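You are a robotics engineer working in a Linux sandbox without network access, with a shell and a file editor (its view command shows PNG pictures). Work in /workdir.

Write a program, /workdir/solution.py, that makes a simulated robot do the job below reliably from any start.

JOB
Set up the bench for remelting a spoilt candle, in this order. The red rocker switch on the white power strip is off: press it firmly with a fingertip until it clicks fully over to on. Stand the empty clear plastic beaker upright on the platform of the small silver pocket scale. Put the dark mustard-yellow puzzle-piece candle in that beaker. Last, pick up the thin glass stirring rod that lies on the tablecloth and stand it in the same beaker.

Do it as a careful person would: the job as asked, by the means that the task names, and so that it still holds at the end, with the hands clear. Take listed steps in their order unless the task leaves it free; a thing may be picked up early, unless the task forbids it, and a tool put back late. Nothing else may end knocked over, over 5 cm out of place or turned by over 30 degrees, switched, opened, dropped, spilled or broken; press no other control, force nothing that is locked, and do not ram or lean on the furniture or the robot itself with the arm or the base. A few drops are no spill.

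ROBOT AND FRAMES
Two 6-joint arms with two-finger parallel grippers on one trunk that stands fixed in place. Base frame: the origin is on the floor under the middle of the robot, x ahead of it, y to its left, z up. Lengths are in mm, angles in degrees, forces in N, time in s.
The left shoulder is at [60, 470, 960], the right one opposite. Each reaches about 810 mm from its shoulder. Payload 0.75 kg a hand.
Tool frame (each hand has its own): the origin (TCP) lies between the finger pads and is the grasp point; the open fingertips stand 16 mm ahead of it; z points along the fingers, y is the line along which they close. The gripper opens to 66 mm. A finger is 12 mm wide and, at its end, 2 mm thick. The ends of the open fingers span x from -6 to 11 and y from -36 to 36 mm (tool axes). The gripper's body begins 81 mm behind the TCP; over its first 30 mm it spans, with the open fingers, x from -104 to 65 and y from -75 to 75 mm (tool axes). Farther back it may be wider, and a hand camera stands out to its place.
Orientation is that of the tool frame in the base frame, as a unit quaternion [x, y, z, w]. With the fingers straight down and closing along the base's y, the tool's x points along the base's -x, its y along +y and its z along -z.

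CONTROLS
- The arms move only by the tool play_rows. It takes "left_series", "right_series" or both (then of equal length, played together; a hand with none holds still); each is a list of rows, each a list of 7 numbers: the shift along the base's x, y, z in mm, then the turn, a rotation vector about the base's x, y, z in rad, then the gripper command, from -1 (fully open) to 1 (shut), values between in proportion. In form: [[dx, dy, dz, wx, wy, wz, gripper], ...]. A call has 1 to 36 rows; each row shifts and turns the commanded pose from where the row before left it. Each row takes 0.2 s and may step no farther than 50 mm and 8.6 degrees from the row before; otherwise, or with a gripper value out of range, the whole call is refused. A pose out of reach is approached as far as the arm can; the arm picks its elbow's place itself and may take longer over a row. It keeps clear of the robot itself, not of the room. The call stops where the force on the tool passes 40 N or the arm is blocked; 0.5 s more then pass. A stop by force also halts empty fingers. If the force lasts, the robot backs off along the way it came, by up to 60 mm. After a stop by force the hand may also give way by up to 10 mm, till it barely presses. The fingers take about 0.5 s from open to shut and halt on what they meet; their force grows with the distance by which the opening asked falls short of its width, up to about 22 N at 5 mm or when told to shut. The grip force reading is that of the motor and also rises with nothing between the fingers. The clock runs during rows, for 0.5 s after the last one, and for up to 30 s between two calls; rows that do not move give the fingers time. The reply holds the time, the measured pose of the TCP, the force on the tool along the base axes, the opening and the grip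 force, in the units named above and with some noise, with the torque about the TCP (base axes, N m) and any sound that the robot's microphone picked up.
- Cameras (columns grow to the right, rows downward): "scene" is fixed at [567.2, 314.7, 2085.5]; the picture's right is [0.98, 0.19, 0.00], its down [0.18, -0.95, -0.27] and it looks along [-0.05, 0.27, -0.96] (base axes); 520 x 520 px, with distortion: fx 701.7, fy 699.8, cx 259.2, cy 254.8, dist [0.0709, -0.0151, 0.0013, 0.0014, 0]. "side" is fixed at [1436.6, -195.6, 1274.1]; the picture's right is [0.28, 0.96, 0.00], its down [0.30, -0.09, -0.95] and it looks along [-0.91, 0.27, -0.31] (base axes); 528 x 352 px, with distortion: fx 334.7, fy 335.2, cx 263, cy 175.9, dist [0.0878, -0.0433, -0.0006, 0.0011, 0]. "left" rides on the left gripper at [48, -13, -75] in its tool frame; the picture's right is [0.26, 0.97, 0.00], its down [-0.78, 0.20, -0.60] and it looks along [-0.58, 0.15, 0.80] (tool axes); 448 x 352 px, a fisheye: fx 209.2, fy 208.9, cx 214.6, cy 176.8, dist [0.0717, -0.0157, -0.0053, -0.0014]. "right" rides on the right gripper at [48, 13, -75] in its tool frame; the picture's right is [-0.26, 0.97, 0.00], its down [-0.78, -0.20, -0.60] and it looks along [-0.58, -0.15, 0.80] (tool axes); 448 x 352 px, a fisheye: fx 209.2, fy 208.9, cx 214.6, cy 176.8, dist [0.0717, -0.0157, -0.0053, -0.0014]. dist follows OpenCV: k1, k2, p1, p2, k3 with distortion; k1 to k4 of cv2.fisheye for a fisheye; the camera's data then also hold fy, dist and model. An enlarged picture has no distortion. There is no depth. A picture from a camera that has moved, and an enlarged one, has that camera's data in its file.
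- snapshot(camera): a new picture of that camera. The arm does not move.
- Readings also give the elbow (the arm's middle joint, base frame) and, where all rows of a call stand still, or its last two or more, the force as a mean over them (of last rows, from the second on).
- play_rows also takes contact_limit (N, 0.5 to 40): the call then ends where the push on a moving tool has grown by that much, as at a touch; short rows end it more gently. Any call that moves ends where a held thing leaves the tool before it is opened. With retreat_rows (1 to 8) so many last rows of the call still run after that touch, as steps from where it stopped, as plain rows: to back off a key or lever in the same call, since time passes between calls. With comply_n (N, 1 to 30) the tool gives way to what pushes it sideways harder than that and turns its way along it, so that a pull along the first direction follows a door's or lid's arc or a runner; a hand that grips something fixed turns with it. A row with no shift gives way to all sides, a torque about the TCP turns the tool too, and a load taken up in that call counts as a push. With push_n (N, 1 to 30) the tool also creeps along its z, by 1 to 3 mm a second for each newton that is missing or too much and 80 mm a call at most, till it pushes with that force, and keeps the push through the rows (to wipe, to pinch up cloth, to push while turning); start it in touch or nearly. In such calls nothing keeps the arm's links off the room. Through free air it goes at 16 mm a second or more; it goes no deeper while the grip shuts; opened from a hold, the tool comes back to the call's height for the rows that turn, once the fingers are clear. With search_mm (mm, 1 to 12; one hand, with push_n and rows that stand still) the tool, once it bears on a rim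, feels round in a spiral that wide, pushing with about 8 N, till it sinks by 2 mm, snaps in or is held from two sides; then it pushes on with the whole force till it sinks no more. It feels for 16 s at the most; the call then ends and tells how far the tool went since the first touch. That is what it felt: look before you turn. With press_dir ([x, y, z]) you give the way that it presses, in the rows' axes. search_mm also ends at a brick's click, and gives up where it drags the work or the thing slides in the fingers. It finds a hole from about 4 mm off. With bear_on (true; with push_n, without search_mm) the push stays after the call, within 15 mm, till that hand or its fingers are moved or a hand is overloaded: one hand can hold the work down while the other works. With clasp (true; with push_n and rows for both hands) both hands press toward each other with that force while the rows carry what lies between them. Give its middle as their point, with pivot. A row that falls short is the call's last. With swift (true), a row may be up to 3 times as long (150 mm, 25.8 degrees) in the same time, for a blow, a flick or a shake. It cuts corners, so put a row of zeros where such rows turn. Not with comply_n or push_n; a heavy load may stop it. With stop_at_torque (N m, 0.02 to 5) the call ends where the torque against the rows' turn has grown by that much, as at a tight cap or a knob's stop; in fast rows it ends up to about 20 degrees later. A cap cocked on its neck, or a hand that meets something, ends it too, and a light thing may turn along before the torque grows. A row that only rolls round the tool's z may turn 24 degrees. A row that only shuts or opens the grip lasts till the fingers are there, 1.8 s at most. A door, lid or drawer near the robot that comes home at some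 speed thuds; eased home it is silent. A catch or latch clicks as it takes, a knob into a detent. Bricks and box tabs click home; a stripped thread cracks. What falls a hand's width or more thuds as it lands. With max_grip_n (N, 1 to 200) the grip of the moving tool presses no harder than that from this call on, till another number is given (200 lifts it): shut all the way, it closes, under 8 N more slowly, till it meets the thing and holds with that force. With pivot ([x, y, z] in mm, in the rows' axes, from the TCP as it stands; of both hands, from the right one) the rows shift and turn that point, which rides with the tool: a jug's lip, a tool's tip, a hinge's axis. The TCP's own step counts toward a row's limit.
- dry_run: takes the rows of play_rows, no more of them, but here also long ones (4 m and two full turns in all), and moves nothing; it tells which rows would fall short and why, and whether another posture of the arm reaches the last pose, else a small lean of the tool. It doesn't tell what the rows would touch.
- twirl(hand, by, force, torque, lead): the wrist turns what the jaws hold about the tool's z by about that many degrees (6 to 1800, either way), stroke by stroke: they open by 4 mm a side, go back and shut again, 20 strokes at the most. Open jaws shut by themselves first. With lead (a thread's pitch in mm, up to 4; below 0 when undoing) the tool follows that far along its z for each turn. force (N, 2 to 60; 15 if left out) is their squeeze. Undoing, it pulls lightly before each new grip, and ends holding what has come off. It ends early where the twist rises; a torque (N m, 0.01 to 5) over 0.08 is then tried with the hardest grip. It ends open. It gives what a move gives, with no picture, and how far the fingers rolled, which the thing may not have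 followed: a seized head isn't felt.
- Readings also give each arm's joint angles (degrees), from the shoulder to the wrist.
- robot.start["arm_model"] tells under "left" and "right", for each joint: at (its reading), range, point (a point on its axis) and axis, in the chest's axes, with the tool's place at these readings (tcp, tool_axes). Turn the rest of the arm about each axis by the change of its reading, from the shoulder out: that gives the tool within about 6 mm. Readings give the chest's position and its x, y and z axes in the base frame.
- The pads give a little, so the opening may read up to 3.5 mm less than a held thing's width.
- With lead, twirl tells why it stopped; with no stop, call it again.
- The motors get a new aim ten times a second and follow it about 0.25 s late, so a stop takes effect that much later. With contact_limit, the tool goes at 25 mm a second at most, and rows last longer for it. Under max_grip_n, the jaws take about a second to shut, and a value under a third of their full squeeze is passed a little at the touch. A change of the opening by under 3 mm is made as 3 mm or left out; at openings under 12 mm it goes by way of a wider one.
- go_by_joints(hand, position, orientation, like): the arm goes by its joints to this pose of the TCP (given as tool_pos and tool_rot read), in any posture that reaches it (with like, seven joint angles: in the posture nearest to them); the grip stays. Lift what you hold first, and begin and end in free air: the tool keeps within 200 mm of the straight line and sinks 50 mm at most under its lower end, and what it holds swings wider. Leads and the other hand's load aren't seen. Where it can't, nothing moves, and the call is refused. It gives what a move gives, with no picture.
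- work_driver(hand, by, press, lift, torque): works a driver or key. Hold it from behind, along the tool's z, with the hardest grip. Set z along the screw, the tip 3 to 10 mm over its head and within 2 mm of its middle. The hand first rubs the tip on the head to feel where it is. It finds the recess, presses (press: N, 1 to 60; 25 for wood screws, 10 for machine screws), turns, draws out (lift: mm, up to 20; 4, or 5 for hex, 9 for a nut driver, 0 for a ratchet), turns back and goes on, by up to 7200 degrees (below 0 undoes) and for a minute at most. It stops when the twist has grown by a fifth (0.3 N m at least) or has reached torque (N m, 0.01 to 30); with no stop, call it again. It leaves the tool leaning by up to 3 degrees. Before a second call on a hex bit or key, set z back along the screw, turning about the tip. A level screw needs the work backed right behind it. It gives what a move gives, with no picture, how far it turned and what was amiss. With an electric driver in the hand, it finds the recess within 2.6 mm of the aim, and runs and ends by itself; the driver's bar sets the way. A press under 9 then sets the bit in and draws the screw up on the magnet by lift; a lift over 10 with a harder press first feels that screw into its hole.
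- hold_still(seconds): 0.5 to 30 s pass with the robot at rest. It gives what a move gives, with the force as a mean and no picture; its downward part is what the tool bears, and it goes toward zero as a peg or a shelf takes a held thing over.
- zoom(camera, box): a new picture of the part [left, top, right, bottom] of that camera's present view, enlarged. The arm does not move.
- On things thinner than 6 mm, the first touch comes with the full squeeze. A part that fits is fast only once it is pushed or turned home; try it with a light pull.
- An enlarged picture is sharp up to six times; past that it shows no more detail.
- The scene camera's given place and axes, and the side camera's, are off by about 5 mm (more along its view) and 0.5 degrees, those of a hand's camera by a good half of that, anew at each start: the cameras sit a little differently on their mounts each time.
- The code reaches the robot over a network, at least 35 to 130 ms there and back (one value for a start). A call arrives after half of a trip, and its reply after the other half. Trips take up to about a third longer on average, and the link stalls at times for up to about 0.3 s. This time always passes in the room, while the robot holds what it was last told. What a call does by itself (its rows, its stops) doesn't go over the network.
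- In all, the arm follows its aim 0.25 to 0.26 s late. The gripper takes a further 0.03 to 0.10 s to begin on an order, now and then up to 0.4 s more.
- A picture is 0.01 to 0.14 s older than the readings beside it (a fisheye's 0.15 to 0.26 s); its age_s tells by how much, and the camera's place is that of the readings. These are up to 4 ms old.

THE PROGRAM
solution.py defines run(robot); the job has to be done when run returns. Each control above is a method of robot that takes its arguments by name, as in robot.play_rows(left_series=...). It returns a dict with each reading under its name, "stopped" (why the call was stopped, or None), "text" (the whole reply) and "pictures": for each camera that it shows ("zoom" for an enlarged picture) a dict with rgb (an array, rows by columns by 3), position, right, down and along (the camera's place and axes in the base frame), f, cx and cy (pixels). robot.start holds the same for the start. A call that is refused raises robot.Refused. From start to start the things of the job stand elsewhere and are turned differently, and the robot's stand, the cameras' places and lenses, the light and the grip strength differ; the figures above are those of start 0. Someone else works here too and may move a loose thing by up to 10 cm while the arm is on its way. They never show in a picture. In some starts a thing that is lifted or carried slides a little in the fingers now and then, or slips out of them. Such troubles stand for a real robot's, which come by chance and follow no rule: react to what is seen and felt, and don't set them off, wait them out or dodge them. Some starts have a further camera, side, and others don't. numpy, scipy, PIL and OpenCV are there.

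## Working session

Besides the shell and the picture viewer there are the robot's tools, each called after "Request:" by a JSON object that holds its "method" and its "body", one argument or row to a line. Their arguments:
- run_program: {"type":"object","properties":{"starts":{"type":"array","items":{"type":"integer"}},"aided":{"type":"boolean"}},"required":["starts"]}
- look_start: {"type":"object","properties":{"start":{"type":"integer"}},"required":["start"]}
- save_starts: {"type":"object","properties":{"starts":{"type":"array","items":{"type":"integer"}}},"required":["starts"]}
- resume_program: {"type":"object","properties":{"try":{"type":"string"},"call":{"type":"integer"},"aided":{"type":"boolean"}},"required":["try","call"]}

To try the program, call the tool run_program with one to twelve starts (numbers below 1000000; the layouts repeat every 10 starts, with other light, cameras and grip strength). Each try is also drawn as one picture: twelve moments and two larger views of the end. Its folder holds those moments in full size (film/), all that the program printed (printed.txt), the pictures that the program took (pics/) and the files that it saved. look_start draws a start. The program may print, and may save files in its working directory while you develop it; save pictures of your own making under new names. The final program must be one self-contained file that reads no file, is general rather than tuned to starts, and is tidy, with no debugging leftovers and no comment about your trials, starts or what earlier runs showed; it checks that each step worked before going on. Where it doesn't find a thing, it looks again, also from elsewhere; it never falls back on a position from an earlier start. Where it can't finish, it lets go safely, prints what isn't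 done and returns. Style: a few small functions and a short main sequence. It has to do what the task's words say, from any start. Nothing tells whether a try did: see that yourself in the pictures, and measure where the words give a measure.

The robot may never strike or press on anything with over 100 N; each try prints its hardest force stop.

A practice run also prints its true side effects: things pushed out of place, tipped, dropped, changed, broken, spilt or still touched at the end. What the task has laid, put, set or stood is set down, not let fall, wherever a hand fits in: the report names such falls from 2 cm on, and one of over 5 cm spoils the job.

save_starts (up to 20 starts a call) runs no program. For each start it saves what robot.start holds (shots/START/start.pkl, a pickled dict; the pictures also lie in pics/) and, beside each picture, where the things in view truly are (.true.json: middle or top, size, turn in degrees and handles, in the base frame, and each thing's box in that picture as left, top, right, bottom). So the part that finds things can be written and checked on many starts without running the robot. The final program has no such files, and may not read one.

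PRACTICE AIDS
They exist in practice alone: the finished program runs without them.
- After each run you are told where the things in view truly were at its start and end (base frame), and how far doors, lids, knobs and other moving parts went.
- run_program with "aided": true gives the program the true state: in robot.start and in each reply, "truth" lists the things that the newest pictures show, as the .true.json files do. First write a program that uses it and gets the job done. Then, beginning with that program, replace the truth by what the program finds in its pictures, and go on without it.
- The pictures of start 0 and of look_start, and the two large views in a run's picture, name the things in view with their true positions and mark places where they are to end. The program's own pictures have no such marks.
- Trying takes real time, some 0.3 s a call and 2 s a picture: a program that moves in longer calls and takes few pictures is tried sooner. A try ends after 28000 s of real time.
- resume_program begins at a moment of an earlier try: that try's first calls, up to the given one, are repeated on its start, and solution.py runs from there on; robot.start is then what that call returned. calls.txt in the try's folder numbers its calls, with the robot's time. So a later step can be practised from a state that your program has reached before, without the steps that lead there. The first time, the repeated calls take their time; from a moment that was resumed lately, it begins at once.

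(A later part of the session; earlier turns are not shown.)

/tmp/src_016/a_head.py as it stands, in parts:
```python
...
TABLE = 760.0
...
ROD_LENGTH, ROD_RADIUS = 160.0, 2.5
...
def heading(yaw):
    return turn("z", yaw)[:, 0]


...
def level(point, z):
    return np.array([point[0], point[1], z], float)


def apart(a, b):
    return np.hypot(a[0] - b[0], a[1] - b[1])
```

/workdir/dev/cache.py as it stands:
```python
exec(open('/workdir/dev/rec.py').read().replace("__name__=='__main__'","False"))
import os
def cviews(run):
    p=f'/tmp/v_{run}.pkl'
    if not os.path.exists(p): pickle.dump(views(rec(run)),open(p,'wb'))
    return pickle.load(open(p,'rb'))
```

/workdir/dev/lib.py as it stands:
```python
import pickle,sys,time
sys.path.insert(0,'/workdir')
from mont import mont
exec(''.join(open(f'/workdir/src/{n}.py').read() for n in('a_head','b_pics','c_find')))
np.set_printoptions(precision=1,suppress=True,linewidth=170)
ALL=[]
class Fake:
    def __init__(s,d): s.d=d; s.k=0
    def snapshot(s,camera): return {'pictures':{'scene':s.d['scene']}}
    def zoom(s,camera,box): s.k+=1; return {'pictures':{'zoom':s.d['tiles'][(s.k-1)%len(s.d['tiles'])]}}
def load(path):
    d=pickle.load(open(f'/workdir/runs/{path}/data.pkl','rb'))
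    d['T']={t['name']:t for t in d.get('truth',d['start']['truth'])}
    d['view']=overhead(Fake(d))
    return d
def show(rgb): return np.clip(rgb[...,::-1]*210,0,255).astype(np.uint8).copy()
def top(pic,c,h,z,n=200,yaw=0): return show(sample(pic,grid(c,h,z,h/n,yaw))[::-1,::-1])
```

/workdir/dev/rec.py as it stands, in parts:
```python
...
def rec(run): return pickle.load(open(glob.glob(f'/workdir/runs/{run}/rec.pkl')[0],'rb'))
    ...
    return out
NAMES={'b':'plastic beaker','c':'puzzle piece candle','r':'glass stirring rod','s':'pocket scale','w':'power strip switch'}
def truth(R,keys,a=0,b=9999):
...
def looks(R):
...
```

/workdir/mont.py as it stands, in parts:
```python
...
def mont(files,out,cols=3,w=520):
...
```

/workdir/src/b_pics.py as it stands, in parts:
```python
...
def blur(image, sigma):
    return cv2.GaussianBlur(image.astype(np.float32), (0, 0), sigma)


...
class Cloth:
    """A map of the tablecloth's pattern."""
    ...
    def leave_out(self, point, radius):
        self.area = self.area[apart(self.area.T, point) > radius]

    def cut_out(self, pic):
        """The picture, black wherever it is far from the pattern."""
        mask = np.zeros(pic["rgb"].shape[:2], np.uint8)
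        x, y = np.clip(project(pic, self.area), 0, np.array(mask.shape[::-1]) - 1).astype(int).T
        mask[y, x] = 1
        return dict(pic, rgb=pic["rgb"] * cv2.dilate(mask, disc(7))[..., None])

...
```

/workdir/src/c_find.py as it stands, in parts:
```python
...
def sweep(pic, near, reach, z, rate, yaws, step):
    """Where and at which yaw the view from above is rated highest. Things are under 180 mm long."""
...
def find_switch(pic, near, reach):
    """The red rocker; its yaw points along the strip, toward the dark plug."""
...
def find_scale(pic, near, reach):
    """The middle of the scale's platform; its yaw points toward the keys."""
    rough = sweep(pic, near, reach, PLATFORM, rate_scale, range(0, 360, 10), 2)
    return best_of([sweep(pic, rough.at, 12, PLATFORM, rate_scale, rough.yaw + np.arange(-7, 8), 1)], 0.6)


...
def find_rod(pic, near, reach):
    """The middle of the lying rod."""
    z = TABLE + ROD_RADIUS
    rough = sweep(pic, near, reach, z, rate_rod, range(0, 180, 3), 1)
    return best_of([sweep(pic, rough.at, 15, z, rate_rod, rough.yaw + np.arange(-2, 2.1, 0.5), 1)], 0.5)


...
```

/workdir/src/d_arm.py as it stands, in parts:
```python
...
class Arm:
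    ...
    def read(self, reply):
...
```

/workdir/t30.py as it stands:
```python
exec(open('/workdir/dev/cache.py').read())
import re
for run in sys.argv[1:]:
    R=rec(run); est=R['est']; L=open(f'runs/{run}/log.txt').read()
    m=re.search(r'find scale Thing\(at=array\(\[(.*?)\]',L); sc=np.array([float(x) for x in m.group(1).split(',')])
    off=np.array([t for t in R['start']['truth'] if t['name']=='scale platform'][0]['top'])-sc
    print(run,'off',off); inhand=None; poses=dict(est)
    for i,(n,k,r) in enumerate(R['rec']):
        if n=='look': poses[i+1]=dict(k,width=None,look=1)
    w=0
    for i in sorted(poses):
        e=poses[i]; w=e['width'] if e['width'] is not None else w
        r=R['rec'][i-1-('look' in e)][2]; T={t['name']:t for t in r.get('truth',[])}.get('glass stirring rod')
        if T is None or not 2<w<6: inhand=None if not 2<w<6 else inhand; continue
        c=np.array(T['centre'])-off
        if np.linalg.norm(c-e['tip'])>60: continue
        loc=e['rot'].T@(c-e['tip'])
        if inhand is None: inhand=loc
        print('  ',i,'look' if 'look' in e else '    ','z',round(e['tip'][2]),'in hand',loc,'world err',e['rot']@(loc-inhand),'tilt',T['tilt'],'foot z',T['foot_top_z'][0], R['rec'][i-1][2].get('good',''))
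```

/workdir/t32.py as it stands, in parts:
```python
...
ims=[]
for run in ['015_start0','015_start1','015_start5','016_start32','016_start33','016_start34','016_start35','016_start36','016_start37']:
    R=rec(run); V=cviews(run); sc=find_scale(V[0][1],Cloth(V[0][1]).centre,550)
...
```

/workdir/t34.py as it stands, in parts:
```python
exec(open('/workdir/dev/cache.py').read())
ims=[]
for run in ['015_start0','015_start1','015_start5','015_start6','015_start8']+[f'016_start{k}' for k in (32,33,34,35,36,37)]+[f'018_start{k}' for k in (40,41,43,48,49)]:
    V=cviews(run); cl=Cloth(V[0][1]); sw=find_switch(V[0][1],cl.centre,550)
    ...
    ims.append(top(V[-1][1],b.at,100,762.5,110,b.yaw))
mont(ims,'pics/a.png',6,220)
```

```bash
cd /workdir && for s in 41 49; do echo == $s; grep -n "STEP\|TROUBLE\|^find \(rod\|beaker\)\|^sight\|^way" runs/018_start$s/log.txt | cut -c1-190; done; python3 dev/rec.py 018_start49 0 999 0 0 r | head -12;  python3 dev/rec.py 018_start41 0 999 0 0 b | head -8; python3 t30.py 018_start40 018_start41 018_start43 018_start48 018_start49 | cut -c1-200
```

```text
== 41
3:STEP switch on the power strip
19:sight switch Thing(at=array([513.1, 265.3, 793. ]), yaw=4.085616588592529, score=0.6661433240940016) was [513.8 265.8 793. ] 0.0 located False
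29:STEP stand the beaker on the scale
31:find beaker Thing(at=array([ 395.8, -101.2,  760. ], dtype=float32), yaw=0, score=0.38745627)
32:way beaker 10.1 5.47 left [-79.6  30.    7. ] [-32.1 -10.4  74. ] goal [-20.7 -26.7  74. ] giver 0.11 right taker 4.81 left
38:sight beaker None was [ 395.8 -101.2  760. ] 0 located True
39:TROUBLE the beaker is no longer seen where it was
42:STEP stand the beaker on the scale
44:find beaker Thing(at=array([ 443.8, -119.2,  760. ], dtype=float32), yaw=0, score=0.35803923)
45:way beaker 9.97 8.61 right [22.4 35.  -7. ] [-8.1 32.9 74.8] goal [-25.8  22.   74.8] giver 0.1 right taker 4.81 left
57:sight beaker Thing(at=array([ 440.8, -120.2,  760. ], dtype=float32), yaw=0, score=0.35088196) was [ 443.8 -119.2  760. ] 0 located True
79:STEP put the candle in the beaker
83:way candle 12.35 28.46 left [-118.   30.    8.] [-0.8 -1.5 36. ] goal [ 4.2 -4.2 68. ] giver 0.06 right taker 28.46 left
89:sight candle Thing(at=array([ 309. , -108.9,  760. ]), yaw=62, score=0.84112316) was [ 309.8 -108.   760. ] 62 located True
101:sight beaker Thing(at=array([502.7,  26.8, 777. ], dtype=float32), yaw=0, score=0.38104942) was [502.7  26.8 777. ] 0 located True
114:STEP stand the rod in the beaker
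116:find rod Thing(at=array([273.7, -17.2, 762.5], dtype=float32), yaw=0.5, score=0.836735188961029)
118:way rod 3.63 -13.52 right [  0.5 -10.    0. ] [39.   0.3  0.4] goal [ -3.9  -8.  124.3] giver 3.63 right taker -16.61 left
124:sight rod Thing(at=array([261.7, -17.2, 762.5], dtype=float32), yaw=0.5, score=0.7564584016799927) was [273.7 -17.2 762.5] 0.5 located False
== 49
3:STEP switch on the power strip
21:sight switch Thing(at=array([556. , 408.4, 793. ]), yaw=5.7105937004089355, score=0.6240918084035485) was [557.2 408.5 793. ] 360.0 located True
32:STEP stand the beaker on the scale
34:find beaker Thing(at=array([438.2, -34.5, 760. ], dtype=float32), yaw=0, score=0.35234714)
35:way beaker 4.86 3.86 left [-43.1  25.   -7. ] [25.6 21.9 73.2] goal [21.1 26.3 73.2] giver 1.44 right taker 1.44 left
42:sight beaker Thing(at=array([438.2, -33.5, 760. ], dtype=float32), yaw=0, score=0.4079259) was [438.2 -34.5 760. ] 0 located True
67:STEP put the candle in the beaker
71:way candle 1.08 10.13 left [42. 10.  0.] [ 0.4  0.4 36. ] goal [ 5.1 -3.2 56. ] giver 0.79 left taker 10.13 left
77:sight candle Thing(at=array([367.2, 198.3, 760. ]), yaw=224, score=0.94596505) was [368.2 194.4 760. ] 222 located False
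88:sight beaker Thing(at=array([546.2, 164.5, 777. ], dtype=float32), yaw=0, score=0.41019607) was [544.2 167.5 777. ] 0 located True
106:STEP stand the rod in the beaker
108:find rod Thing(at=array([311.2, 125.5, 762.5], dtype=float32), yaw=0.0, score=0.8723462820053101)
110:way rod 3.11 -13.74 left [  0. -10.   0.] [39.   0.   0.4] goal [  0.7 -16.5 124.3] giver 2.98 left taker -15.48 left
116:sight rod None was [311.2 125.5 762.5] 0.0 located False
117:TROUBLE the rod is no longer seen where it was
126:STEP stand the rod in the beaker
128:find rod None
129:find rod None
133:find rod None
137:find rod Thing(at=array([330.4,  56.5, 762.5], dtype=float32), yaw=9.5, score=0.6478951573371887)
139:way rod 5.01 -14.66 left [-170.5   10.     0. ] [38.5  6.4  0.4] goal [  2.7 -18.5 124.3] giver 3.44 left taker -14.66 left
149:sight rod Thing(at=array([303.6,  52.8, 762.5], dtype=float32), yaw=11.0, score=0.6846643686294556) was [330.4  56.5 762.5] 9.5 located True
1 r [325, 130, 762] yaw -90.0 tilt 90 z [760.0, 765.0]
139 r [342, 77, 763] yaw -81.0 tilt 90 z [759.0, 766.0]
140 r [345, 63, 762] yaw -79.0 tilt 90 z [759.0, 766.0]
191 r [346, 59, 762] yaw -80.0 tilt 90 z [759.0, 766.0]
192 r [351, 51, 788] yaw -84.0 tilt 91 z [783.0, 793.0]
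193 r [354, 47, 802] yaw -87.0 tilt 92 z [796.0, 808.0]
194 r [564, 177, 998] yaw -163.0 tilt 173 z [919.0, 1078.0]
195 r [550, 165, 966] yaw -161.0 tilt 172 z [886.0, 1046.0]
196 r [552, 161, 972] yaw -161.0 tilt 172 z [892.0, 1052.0]
197 r [546, 154, 939] yaw -161.0 tilt 173 z [859.0, 1019.0]
198 r [546, 153, 927] yaw -161.0 tilt 173 z [848.0, 1007.0]
199 r [546, 152, 920] yaw -161.0 tilt 172 z [841.0, 1000.0]
1 b [398, -105, 805] yaw -34.0 tilt 0 z [760.0, 851.0]
53 b [446, -125, 805] yaw -35.0 tilt 0 z [760.0, 851.0]
86 b [444, -123, 807] yaw -34.0 tilt 2 z [759.0, 854.0]
87 b [450, -117, 834] yaw -35.0 tilt 4 z [785.0, 883.0]
88 b [451, -116, 843] yaw -35.0 tilt 5 z [794.0, 892.0]
89 b [495, 15, 865] yaw -1.0 tilt 1 z [819.0, 912.0]
92 b [499, 20, 840] yaw 0.0 tilt 1 z [794.0, 886.0]
93 b [507, 22, 840] yaw 0.0 tilt 3 z [793.0, 887.0]
018_start40 off [-10.    8.2   0. ]
   157      z 764 in hand [36.8  1.8  6.7] world err [0. 0. 0.] tilt 90 foot z 760.0 
   158      z 785 in hand [36.2  2.2  8. ] world err [ 0.   0.6 -1.4] tilt 92 foot z 776.0 
   159      z 803 in hand [36.8  3.2  7.6] world err [-1.   0.9 -1. ] tilt 94 foot z 791.0 
   160      z 1043 in hand [48.5  1.6  1.2] world err [-5.5 -6.2 -9.9] tilt 174 foot z 916.0 
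   161      z 1003 in hand [49.   1.3  0.8] world err [ -5.9  -6.9 -10.1] tilt 173 foot z 877.0 
   162      z 958 in hand [48.   2.4  1. ] world err [-6.4 -5.8 -9.2] tilt 173 foot z 832.0 
   163      z 955 in hand [47.7  2.2  0.5] world err [-6.6 -6.1 -8.8] tilt 173 foot z 829.0 
   164      z 952 in hand [48.4  2.8  0.4] world err [-7.2 -5.9 -9.4] tilt 173 foot z 826.0 
   165      z 945 in hand [48.8  1.8  0.5] world err [-6.5 -6.7 -9.8] tilt 173 foot z 819.0 
   166      z 937 in hand [48.3  2.1  0.2] world err [-6.8 -6.5 -9.3] tilt 173 foot z 812.0 
   167      z 930 in hand [47.8  2.  -0. ] world err [-6.8 -6.7 -8.7] tilt 173 foot z 804.0 
   168      z 922 in hand [48.   1.6  0.5] world err [-6.2 -6.6 -9. ] tilt 173 foot z 796.0 
   169      z 916 in hand [47.7  2.3  0.3] world err [-6.8 -6.3 -8.7] tilt 173 foot z 790.0 
   170      z 907 in hand [47.1  2.1  0.9] world err [-6.1 -5.9 -8.3] tilt 173 foot z 782.0 
   171      z 907 in hand [47.3  1.9  0.1] world err [-6.5 -6.5 -8.3] tilt 173 foot z 781.0 
   172      z 906 in hand [48.2  2.1 -0.8] world err [-7.3 -7.1 -9.1] tilt 173 foot z 781.0 
   173      z 906 in hand [47.8  2.1 -1.7] world err [-7.8 -7.6 -8.5] tilt 173 foot z 781.0 
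018_start41 off [ 2.3 -4.8  0. ]
   163      z 760 in hand [40.   2.5  4.1] world err [0. 0. 0.] tilt 90 foot z 760.0 
   164      z 783 in hand [40.   2.3  4.8] world err [-0.  -0.2 -0.7] tilt 91 foot z 780.0 
   165      z 800 in hand [40.   2.9  5.5] world err [-0.2  0.5 -1.4] tilt 92 foot z 795.0 
   166      z 1043 in hand [39.   0.5  7.7] world err [ 4.1 -0.9  0.1] tilt 175 foot z 923.0 
   167      z 987 in hand [39.3 -0.3  7.3] world err [ 4.  -1.5 -0.3] tilt 172 foot z 867.0 
   168      z 1002 in hand [39.1  0.3  6.8] world err [ 3.4 -1.2  0.1] tilt 174 foot z 883.0 
   169      z 971 in hand [39.7  0.5  7.6] world err [ 4.  -0.7 -0.6] tilt 174 foot z 851.0 
   170      z 956 in hand [39.4  0.2  6.9] world err [ 3.5 -1.3 -0.2] tilt 173 foot z 836.0 
   171      z 954 in hand [39.  -0.2  6.8] world err [ 3.6 -1.7  0.2] tilt 173 foot z 835.0 
   172      z 947 in hand [39.7 -0.   6.8] world err [ 3.4 -1.5 -0.4] tilt 173 foot z 827.0 
   173      z 942 in hand [39.2  0.2  7.7] world err [ 4.2 -1.  -0.2] tilt 173 foot z 822.0 
   174      z 938 in hand [39.9 -0.3  7. ] world err [ 3.6 -1.8 -0.7] tilt 174 foot z 819.0 
   175      z 932 in hand [39.2 -0.5  7.1] world err [ 3.9 -1.8 -0. ] tilt 174 foot z 812.0 
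   176      z 924 in hand [39.7  0.   7. ] world err [ 3.5 -1.4 -0.5] tilt 174 foot z 805.0 
   177      z 918 in hand [39.5  0.1  7.2] world err [ 3.8 -1.2 -0.3] tilt 174 foot z 798.0 
   178      z 910 in hand [40.  -0.4  6.9] world err [ 3.5 -1.8 -0.8] tilt 174 foot z 791.0 
   179      z 903 in hand [39.  -0.   7.2] world err [ 3.9 -1.3  0.1] tilt 174 foot z 784.0 
   180      z 901 in hand [39.1 -0.4  7. ] world err [ 3.8 -1.8  0. ] tilt 174 foot z 781.0 
018_start43 off [10.9  1.1  0. ]
   162      z 760 in hand [37.  -0.3  3.4] world err [0. 0. 0.] tilt 90 foot z 760.0 
   163      z 787 in hand [37.2 -0.9  3.3] world err [-0.1 -0.6  0.1] tilt 92 foot z 784.0 
   164      z 794 in hand [36.5  0.1  3.4] world err [ 0.6  0.4 -0. ] tilt 92 foot z 791.0 
   165      z 1023 in hand [44.1  0.6  4. ] world err [-1.6 -0.1 -7. ] tilt 172 foot z 901.0 
   166      z 1009 in hand [44.3  0.2  3.9] world err [-1.6  0.1 -7.2] tilt 174 foot z 885.0 
   167      z 1008 in hand [44.6  0.7  4.5] world err [-1.2  0.7 -7.5] tilt 174 foot z 885.0 
   168      z 960 in hand [44.5 -0.4  3.6] world err [-1.7 -0.7 -7.3] tilt 174 foot z 836.0 
   169      z 961 in hand [45.3  0.5  3.6] world err [-2.1  0.1 -8. ] tilt 174 foot z 837.0 
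   170      z 953 in hand [44.7  0.2  4.1] world err [-1.5  0.  -7.6] tilt 174 foot z 829.0 
   171      z 946 in hand [44.7  0.1  4.1] world err [-1.5 -0.1 -7.5] tilt 174 foot z 822.0 
   172      z 938 in hand [44.5  0.2  3.8] world err [-1.7 -0.  -7.3] tilt 174 foot z 814.0 
   173      z 931 in hand [44.8 -0.7  3.8] world err [-1.5 -0.9 -7.6] tilt 174 foot z 807.0 
   174      z 925 in hand [45.2 -0.6  3.8] world err [-1.7 -0.8 -8. ] tilt 174 foot z 801.0 
   175      z 917 in hand [45.   0.2  3.6] world err [-2.1 -0.1 -7.7] tilt 174 foot z 793.0 
   176      z 910 in hand [45.  -0.4  3.1] world err [-2.3 -0.9 -7.6] tilt 174 foot z 786.0 
   177      z 905 in hand [44.8 -0.8  3. ] world err [-2.2 -1.2 -7.4] tilt 174 foot z 781.0 
   178      z 905 in hand [44.9  0.1  2.3] world err [-3.1 -0.7 -7.3] tilt 174 foot z 781.0 
   179      z 905 in hand [45.  -0.1  1.6] world err [-3.6 -1.  -7.3] tilt 174 foot z 781.0 
018_start48 off [-3.9  5.4  0. ]
   136      z 762 in hand [-36.5   0.7   4.9] world err [0. 0. 0.] tilt 90 foot z 760.0 
   137      z 781 in hand [-37.    1.4   5.2] world err [-0.5 -0.7 -0.2] tilt 91 foot z 776.0 
   138      z 800 in hand [-36.3   1.1   5.9] world err [ 0.1 -0.5 -1. ] tilt 92 foot z 793.0 
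   139      z 1023 in hand [-45.7   0.1   7.1] world err [-0.6  1.8 -9.3] tilt 169 foot z 899.0 
   140      z 1004 in hand [-46.6  -1.    7.2] world err [ -0.5   2.  -10.2] tilt 172 foot z 878.0 
   141      z 970 in hand [-46.    0.1   7. ] world err [-0.7  0.9 -9.7] tilt 172 foot z 844.0 
   142      z 959 in hand [-46.3  -0.1   6.7] world err [-1.   1.1 -9.9] tilt 172 foot z 834.0 
   143      z 951 in hand [-46.2  -0.4   7. ] world err [-0.6  1.3 -9.8] tilt 172 foot z 825.0 
   144      z 944 in hand [-46.5  -0.1   6.8] world err [ -0.9   1.1 -10.1] tilt 172 foot z 819.0 
   145      z 938 in hand [-45.9  -0.6   6.2] world err [-1.3  1.7 -9.3] tilt 172 foot z 812.0 
   146      z 930 in hand [-45.5  -0.5   6.4] world err [-1.   1.6 -9. ] tilt 172 foot z 805.0 
   147      z 923 in hand [-46.    0.3   6.1] world err [-1.5  0.8 -9.4] tilt 172 foot z 797.0 
   148      z 915 in hand [-46.2   0.7   6.6] world err [-1.3  0.4 -9.7] tilt 172 foot z 790.0 
   149      z 908 in hand [-45.9   0.5   6.4] world err [-1.3  0.6 -9.4] tilt 172 foot z 782.0 
   150      z 906 in hand [-46.5   0.    5.7] world err [-2.   1.3 -9.8] tilt 172 foot z 781.0 
   151      z 906 in hand [-46.5  -0.6   5.3] world err [-2.1  1.9 -9.6] tilt 172 foot z 781.0 
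   152      z 905 in hand [-46.   -0.4   3.8] world err [-3.3  1.9 -8.8] tilt 171 foot z 781.0 
018_start49 off [11.8  4.5  0. ]
   191      z 762 in hand [-25.5  -0.3   4. ] world err [0. 0. 0.] tilt 90 foot z 759.0 
   192      z 788 in hand [-25.3  -0.2   3.8] world err [ 0.2 -0.1  0.1] tilt 91 foot z 783.0 
   193      z 802 in hand [-25.5  -0.1   3.4] world err [ 0.  -0.1  0.6] tilt 92 foot z 796.0 
   194      z 1030 in hand [-33.    0.6  -1.1] world err [-6.9 -1.  -6. ] tilt 173 foot z 919.0 
   195      z 997 in hand [-32.4   2.1  -1.3] world err [-7.1 -2.1 -5.1] tilt 172 foot z 886.0 
   196      z 1002 in hand [-32.1   1.8  -1.8] world err [-7.5 -1.9 -4.7] tilt 172 foot z 892.0 
   197      z 969 in hand [-32.    1.7  -2.2] world err [-7.9 -1.8 -4.5] tilt 173 foot z 859.0 
   198      z 958 in hand [-32.9   1.5  -2.2] world err [-8.1 -1.6 -5.4] tilt 173 foot z 848.0 
   199      z 951 in hand [-33.2   2.1  -2.2] world err [-8.2 -2.1 -5.7] tilt 172 foot z 841.0 
   200      z 945 in hand [-32.1   2.7  -2.2] world err [-7.8 -2.8 -4.6] tilt 173 foot z 835.0 
   201      z 938 in hand [-33.1   2.1  -1.9] world err [-7.9 -2.2 -5.6] tilt 173 foot z 828.0 
   202      z 932 in hand [-32.3   2.7  -2.6] world err [-8.3 -2.8 -4.7] tilt 173 foot z 822.0 
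   203      z 926 in hand [-32.7   1.9  -2.1] world err [-7.9 -2.  -5.2] tilt 173 foot z 815.0 
   204      z 919 in hand [-32.7   2.9  -2.1] world err [-7.9 -2.9 -5.3] tilt 173 foot z 808.0 
   205      z 911 in hand [-32.4   1.8  -1.9] world err [-7.7 -1.8 -5. ] tilt 173 foot z 800.0 
   206      z 904 in hand [-32.9   2.   -2.5] world err [-8.3 -2.1 -5.3] tilt 173 foot z 793.0 
   207      z 901 in hand [-33.1   2.7  -2.4] world err [-8.4 -2.7 -5.6] tilt 173 foot z 791.0 
```

```bash
cd /workdir && cat > t36.py <<'E'
exec(open('/workdir/dev/cache.py').read())
ims=[]
for run in ['016_start32','016_start33','016_start34','016_start35','016_start37']+[f'018_start{k}' for k in (40,41,43,48,49)]:
    R=rec(run); V=cviews(run); off=find_switch(V[0][1],Cloth(V[0][1]).centre,550).at-V[0][2]['power strip switch']['centre']
    for i,pic,z,T,k in looks(R):
        t=T.get('glass stirring rod')
        if z is not None and t and k['tip'][2]<786 and apart(k['tip'],t['centre'])<70:
            c=level(np.array(t['centre'])+off,762.5)
            ims.append(top(z,c,110,762.5,160,t['yaw']+90)); break
V=cviews('018_start49'); ims.append(top(V[4][1],[334,55],110,762.5,160,10))
cl=Cloth(V[0][1]); print(sweep(cl.cut_out(V[4][1]), [334,55], 40, TABLE + ROD_RADIUS, rate_line, range(0, 180, 3), 2), find_rod(V[4][1],[334,55],45))
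V=cviews('016_start33'); ims.append(top(V[4][1],[300,0],110,762.5,160,0))
mont(ims,'pics/a.png',4,320)
E
python3 t36.py
```

```text
Thing(at=array([312.1,  52.4, 762.5], dtype=float32), yaw=12, score=np.float64(0.6220915913581848)) Thing(at=array([331.6,  57.7, 762.5], dtype=float32), yaw=np.float64(10.0), score=np.float64(0.7917889952659607))
```

View /workdir/pics/a.png

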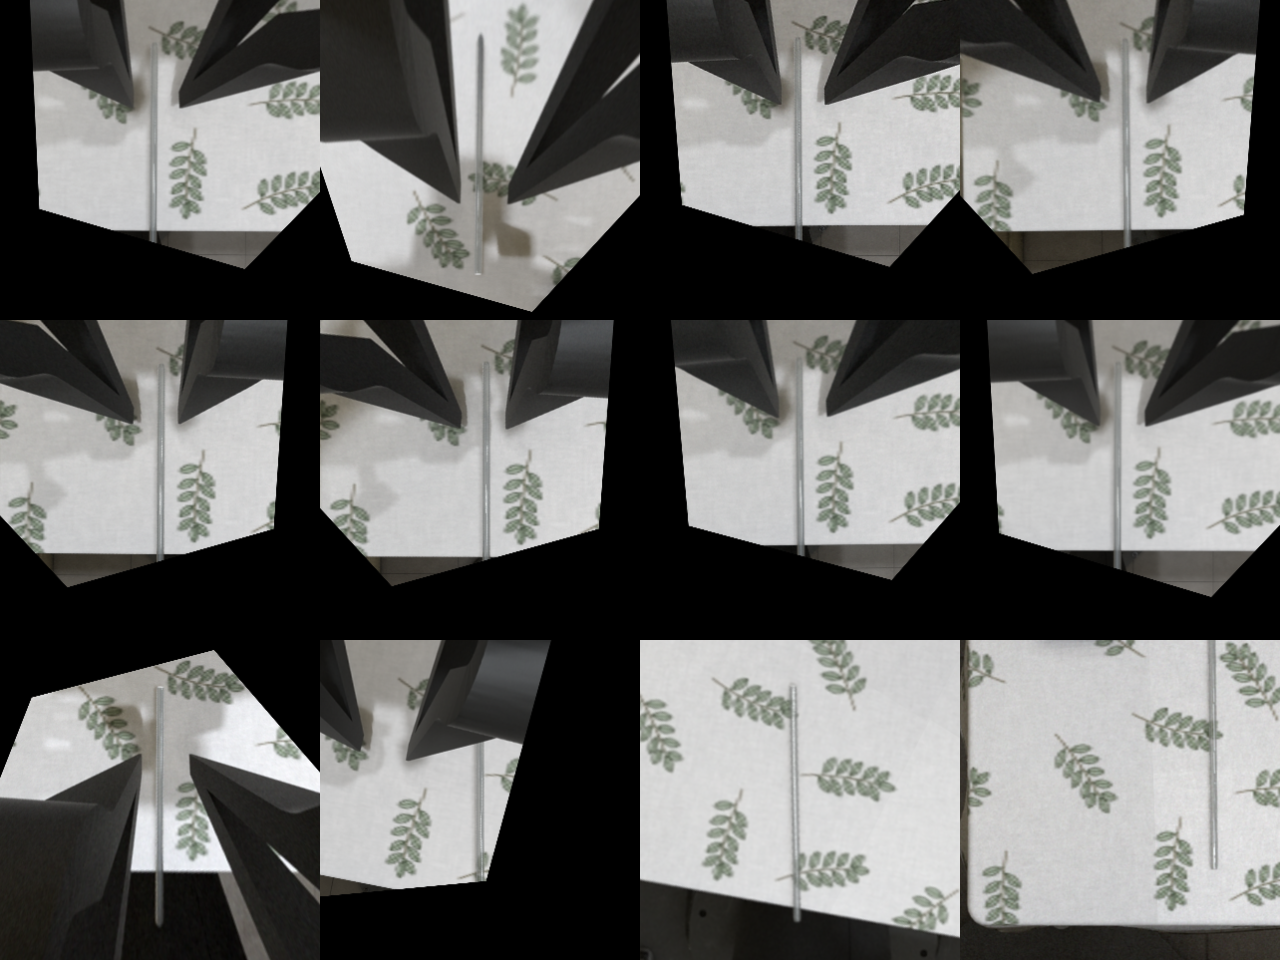

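```bash
cd /workdir && grep -A4 "#16[5-8] " runs/018_start41/log.txt | head -8 | cut -c1-160; cat > t37.py <<'E'
exec(open('/workdir/dev/cache.py').read())
def rate_line2(rgb, step):
    red, green, blue = cv2.split(blur(rgb, 1 / step))
    grey = (red + green + blue) / 3
    cloth = np.minimum(np.roll(grey, 6 // step, 1), np.roll(grey, -6 // step, 1))
    darker = np.clip((1 - grey / (cloth + 0.01)) / 0.07 - 1, -1, 1)
    foreign = (grey < 0.3) | (abs(red - blue) + np.maximum(red - green, 0) > 0.2 * grey) & (green < np.maximum(red, blue))
    bare = np.clip(1.3 - 5 * cv2.blur(np.float32(foreign), (44 // step + 1, 1)), 0, 1)
    return cv2.blur(np.float32(darker * bare), (1, int(ROD_LENGTH / step)))
ims=[]
for run in ['015_start0','015_start1','015_start5','015_start6','015_start8']+[f'016_start{k}' for k in (32,33,34,35,36,37)]+[f'018_start{k}' for k in (40,41,43,48,49)]:
    V=cviews(run); cl=Cloth(V[0][1]); sw=find_switch(V[0][1],cl.centre,550); sc=find_scale(V[0][1],cl.centre,550)
    raw=lambda v: sweep(v, cl.centre, 550, TABLE + ROD_RADIUS, rate_line2, range(0, 180, 3), 2)
    a=raw(cl.cut_out(V[-1][1]))
    cl.leave_out(sw.at+45*heading(sw.yaw),85); cl.leave_out(sc.at,60)
    r=raw(cl.cut_out(V[0][1])); b=raw(cl.cut_out(V[-1][1]))
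    extra=raw(cl.cut_out(V[4][1])).score if run in('018_start49','016_start33') else 0
    print(run,'rod',round(r.score,2),'moved',round(extra,2),'false',round(a.score,2),a.at-sw.at,'masked',round(b.score,2),b.at-sw.at,b.yaw,flush=True)
    ims.append(top(V[-1][1],b.at,100,762.5,110,b.yaw))
mont(ims,'pics/a.png',6,200)
E
python3 t37.py
```

```text
  #165 t=164 r n=2 tip [320.1  -0.4 799.7] lag [ -4.5  -7.  -20.1] ang [ 0.9 -8.   4.5] F [ 6.9  8.8 -6.4] w 3.7 
  #166 t=172 r n=33 tip [ 500.3   44.9 1042.6] lag [-1.2  1.  -5.9] ang [16.6 74.9 -1.1] F [1.2 4.  3.2] w 3.7 
  #167 t=173 r n=3 tip [506.   28.8 986.7] lag [ -0.7   1.8 -23.3] ang [19.8 72.3 -1.6] F [10.3 19.4 -3.8] w 3.7 
  #168 t=175 r n=2 tip [ 507.    25.7 1002.5] lag [ -0.3   2.5 -24.3] ang [18.8 73.9  0.4] F [ 9.2 14.  -5. ] w 3.7 
  #169 t=176 r n=4 tip [498.1  20.  971.3] lag [ 0.  -0.7  3.5] ang [19.6 74.4  0.6] F [0.6 0.4 4.7] w 3.7 
  #170 t=177 r n=1 tip [497.9  17.4 955.7] lag [-1.  -2.3 -0.3] ang [18.5 73.5 -0.5] F [-4.9 -9.8  4.1] w 3.7 
  #171 t=178 r n=1 tip [497.9  17.8 954.4] lag [-1.9 -3.2 -1.6] ang [18.5 73.4 -0.6] F [ -7.9 -15.7   2.5] w 3.7 
  #172 t=179 r n=1 tip [498.1  18.8 947. ] lag [-2.  -2.8 -1.9] ang [18.5 73.3 -0.7] F [ -7.1 -13.3   2.3] w 3.7 
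015_start0 rod 0.72 moved 0 false 0.72 [  49.5 -352.6  -30.5] masked 0.72 [  49.5 -352.6  -30.5] 45
015_start1 rod 0.79 moved 0 false 0.51 [  91.8 -109.2  -30.5] masked 0.43 [  71.3 -101.3  -30.5] 159
015_start5 rod 0.73 moved 0 false 0.53 [ 188.9 -759.7  -30.5] masked 0.53 [ 188.9 -759.7  -30.5] 81
015_start6 rod 0.82 moved 0 false 0.37 [125.3 -36.8 -30.5] masked 0.29 [  23.2 -255.7  -30.5] 105
015_start8 rod 0.81 moved 0 false 0.37 [ 152.6 -132.5  -30.5] masked 0.37 [ 152.6 -132.5  -30.5] 159
016_start32 rod 0.78 moved 0 false 0.35 [126.2 -36.9 -30.5] masked 0.31 [-376.  -618.   -30.5] 0
016_start33 rod 0.82 moved 0.92 false 0.33 [127.  -36.7 -30.5] masked 0.3 [-31.9 140.1 -30.5] 87
016_start34 rod 0.81 moved 0 false 0.51 [  93.7 -127.4  -30.5] masked 0.51 [  48.9 -110.2  -30.5] 159
016_start35 rod 0.81 moved 0 false 0.63 [-321.  -736.2  -30.5] masked 0.63 [-321.  -736.2  -30.5] 90
016_start36 rod 0.8 moved 0 false 0.53 [ 62.2 -81.6 -30.5] masked 0.34 [-374.  -631.   -30.5] 0
016_start37 rod 0.82 moved 0 false 0.61 [ 118.5 -141.6  -30.5] masked 0.61 [ 118.5 -141.6  -30.5] 156
018_start40 rod 0.82 moved 0 false 0.53 [ 20.8  58.5 -30.5] masked 0.32 [-135.1   88.1  -30.5] 129
018_start41 rod 0.66 moved 0 false 0.46 [ 58.7  30.1 -30.5] masked 0.46 [ 111.2 -159.2  -30.5] 159
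018_start43 rod 0.8 moved 0 false 0.53 [ 67.5  26.5 -30.5] masked 0.24 [-35.7  39.1 -30.5] 87
018_start48 rod 0.81 moved 0 false 0.44 [ 143.2 -131.9  -30.5] masked 0.45 [  79.3 -103.4  -30.5] 156
018_start49 rod 0.82 moved 0.59 false 0.48 [ 116.3 -109.9  -30.5] masked 0.34 [-376.  -621.   -30.5] 0
```

```bash
cd /workdir && cat > t37.py <<'E'
exec(open('/workdir/dev/cache.py').read())
def rate_line2(rgb, step):
    red, green, blue = cv2.split(blur(rgb, 1 / step))
    grey = (red + green + blue) / 3
    cloth = np.minimum(np.roll(grey, 6 // step, 1), np.roll(grey, -6 // step, 1))
    tint = (cv2.max(red, blue) - cv2.min(cv2.min(red, green), blue)) / (grey + 0.01)
    leaf = cv2.blur(np.float32(green - cv2.max(red, blue) > 0.02), (12 // step + 1, 1)) > 0.1
    clutter = cv2.blur(np.float32((grey < 0.25) | (tint > 0.2)) * ~leaf, (44 // step + 1, 1))
    darker = np.clip((1 - grey / (cloth + 0.01)) / 0.07 * (tint < 0.15) - 1, -1, 1)
    return cv2.blur(np.float32(darker * np.clip(1.5 - 6 * clutter, 0, 1) * np.where(leaf, 0.3, 1)), (1, int(ROD_LENGTH / step)))
ims=[]
for run in ['015_start0','015_start1','015_start5','015_start6','015_start8']+[f'016_start{k}' for k in (32,33,34,35,36,37)]+[f'018_start{k}' for k in (40,41,43,48,49)]:
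    V=cviews(run); cl=Cloth(V[0][1]); sw=find_switch(V[0][1],cl.centre,550); sc=find_scale(V[0][1],cl.centre,550)
    raw=lambda v: sweep(v, cl.centre, 550, TABLE + ROD_RADIUS, rate_line2, range(0, 180, 3), 2)
    cl.leave_out(sw.at+45*heading(sw.yaw),85); cl.leave_out(sc.at,60)
    r=raw(cl.cut_out(V[0][1])); b=raw(cl.cut_out(V[-1][1]))
    extra=raw(cl.cut_out(V[4][1])).score if run in('018_start49','016_start33') else 0
    f=find_rod(V[-1][1],b.at,45)
    print(run,'rod',round(r.score,2),'moved',round(extra,2),'masked',round(b.score,2),b.at-sw.at,b.yaw,f and round(f.score,2),flush=True)
    ims.append(top(V[-1][1],b.at,100,762.5,110,b.yaw))
mont(ims,'pics/a.png',6,200)
E
python3 t37.py
```

```text
015_start0 rod 0.72 moved 0 masked 0.72 [  49.5 -352.6  -30.5] 45 0.99
015_start1 rod 0.79 moved 0 masked 0.27 [173.  -17.5 -30.5] 0 0.83
015_start5 rod 0.71 moved 0 masked 0.51 [ 188.9 -759.7  -30.5] 81 0.72
015_start6 rod 0.81 moved 0 masked 0.33 [ 220.3 -570.7  -30.5] 12 None
015_start8 rod 0.8 moved 0 masked 0.32 [268.6 -21.4 -30.5] 177 0.78
016_start32 rod 0.78 moved 0 masked 0.37 [ 249.  -556.7  -30.5] 12 None
016_start33 rod 0.81 moved 0.88 masked 0.39 [ 209.9 -571.1  -30.5] 12 None
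016_start34 rod 0.81 moved 0 masked 0.3 [-361.5 -744.5  -30.5] 0 None
016_start35 rod 0.8 moved 0 masked 0.74 [-321.  -724.2  -30.5] 90 None
016_start36 rod 0.8 moved 0 masked 0.38 [263.6 -20.2 -30.5] 12 0.67
016_start37 rod 0.82 moved 0 masked 0.38 [  58.9 -534.8  -30.5] 63 0.53
018_start40 rod 0.82 moved 0 masked 0.31 [-129.3 -417.8  -30.5] 48 None
018_start41 rod 0.67 moved 0 masked 0.31 [-368.  -434.   -30.5] 0 None
018_start43 rod 0.8 moved 0 masked 0.45 [ 265.6 -555.7  -30.5] 12 None
018_start48 rod 0.8 moved 0 masked 0.29 [185.2 -29.4 -30.5] 6 0.8
018_start49 rod 0.82 moved 0.53 masked 0.34 [-376.  -621.   -30.5] 0 0.56
```

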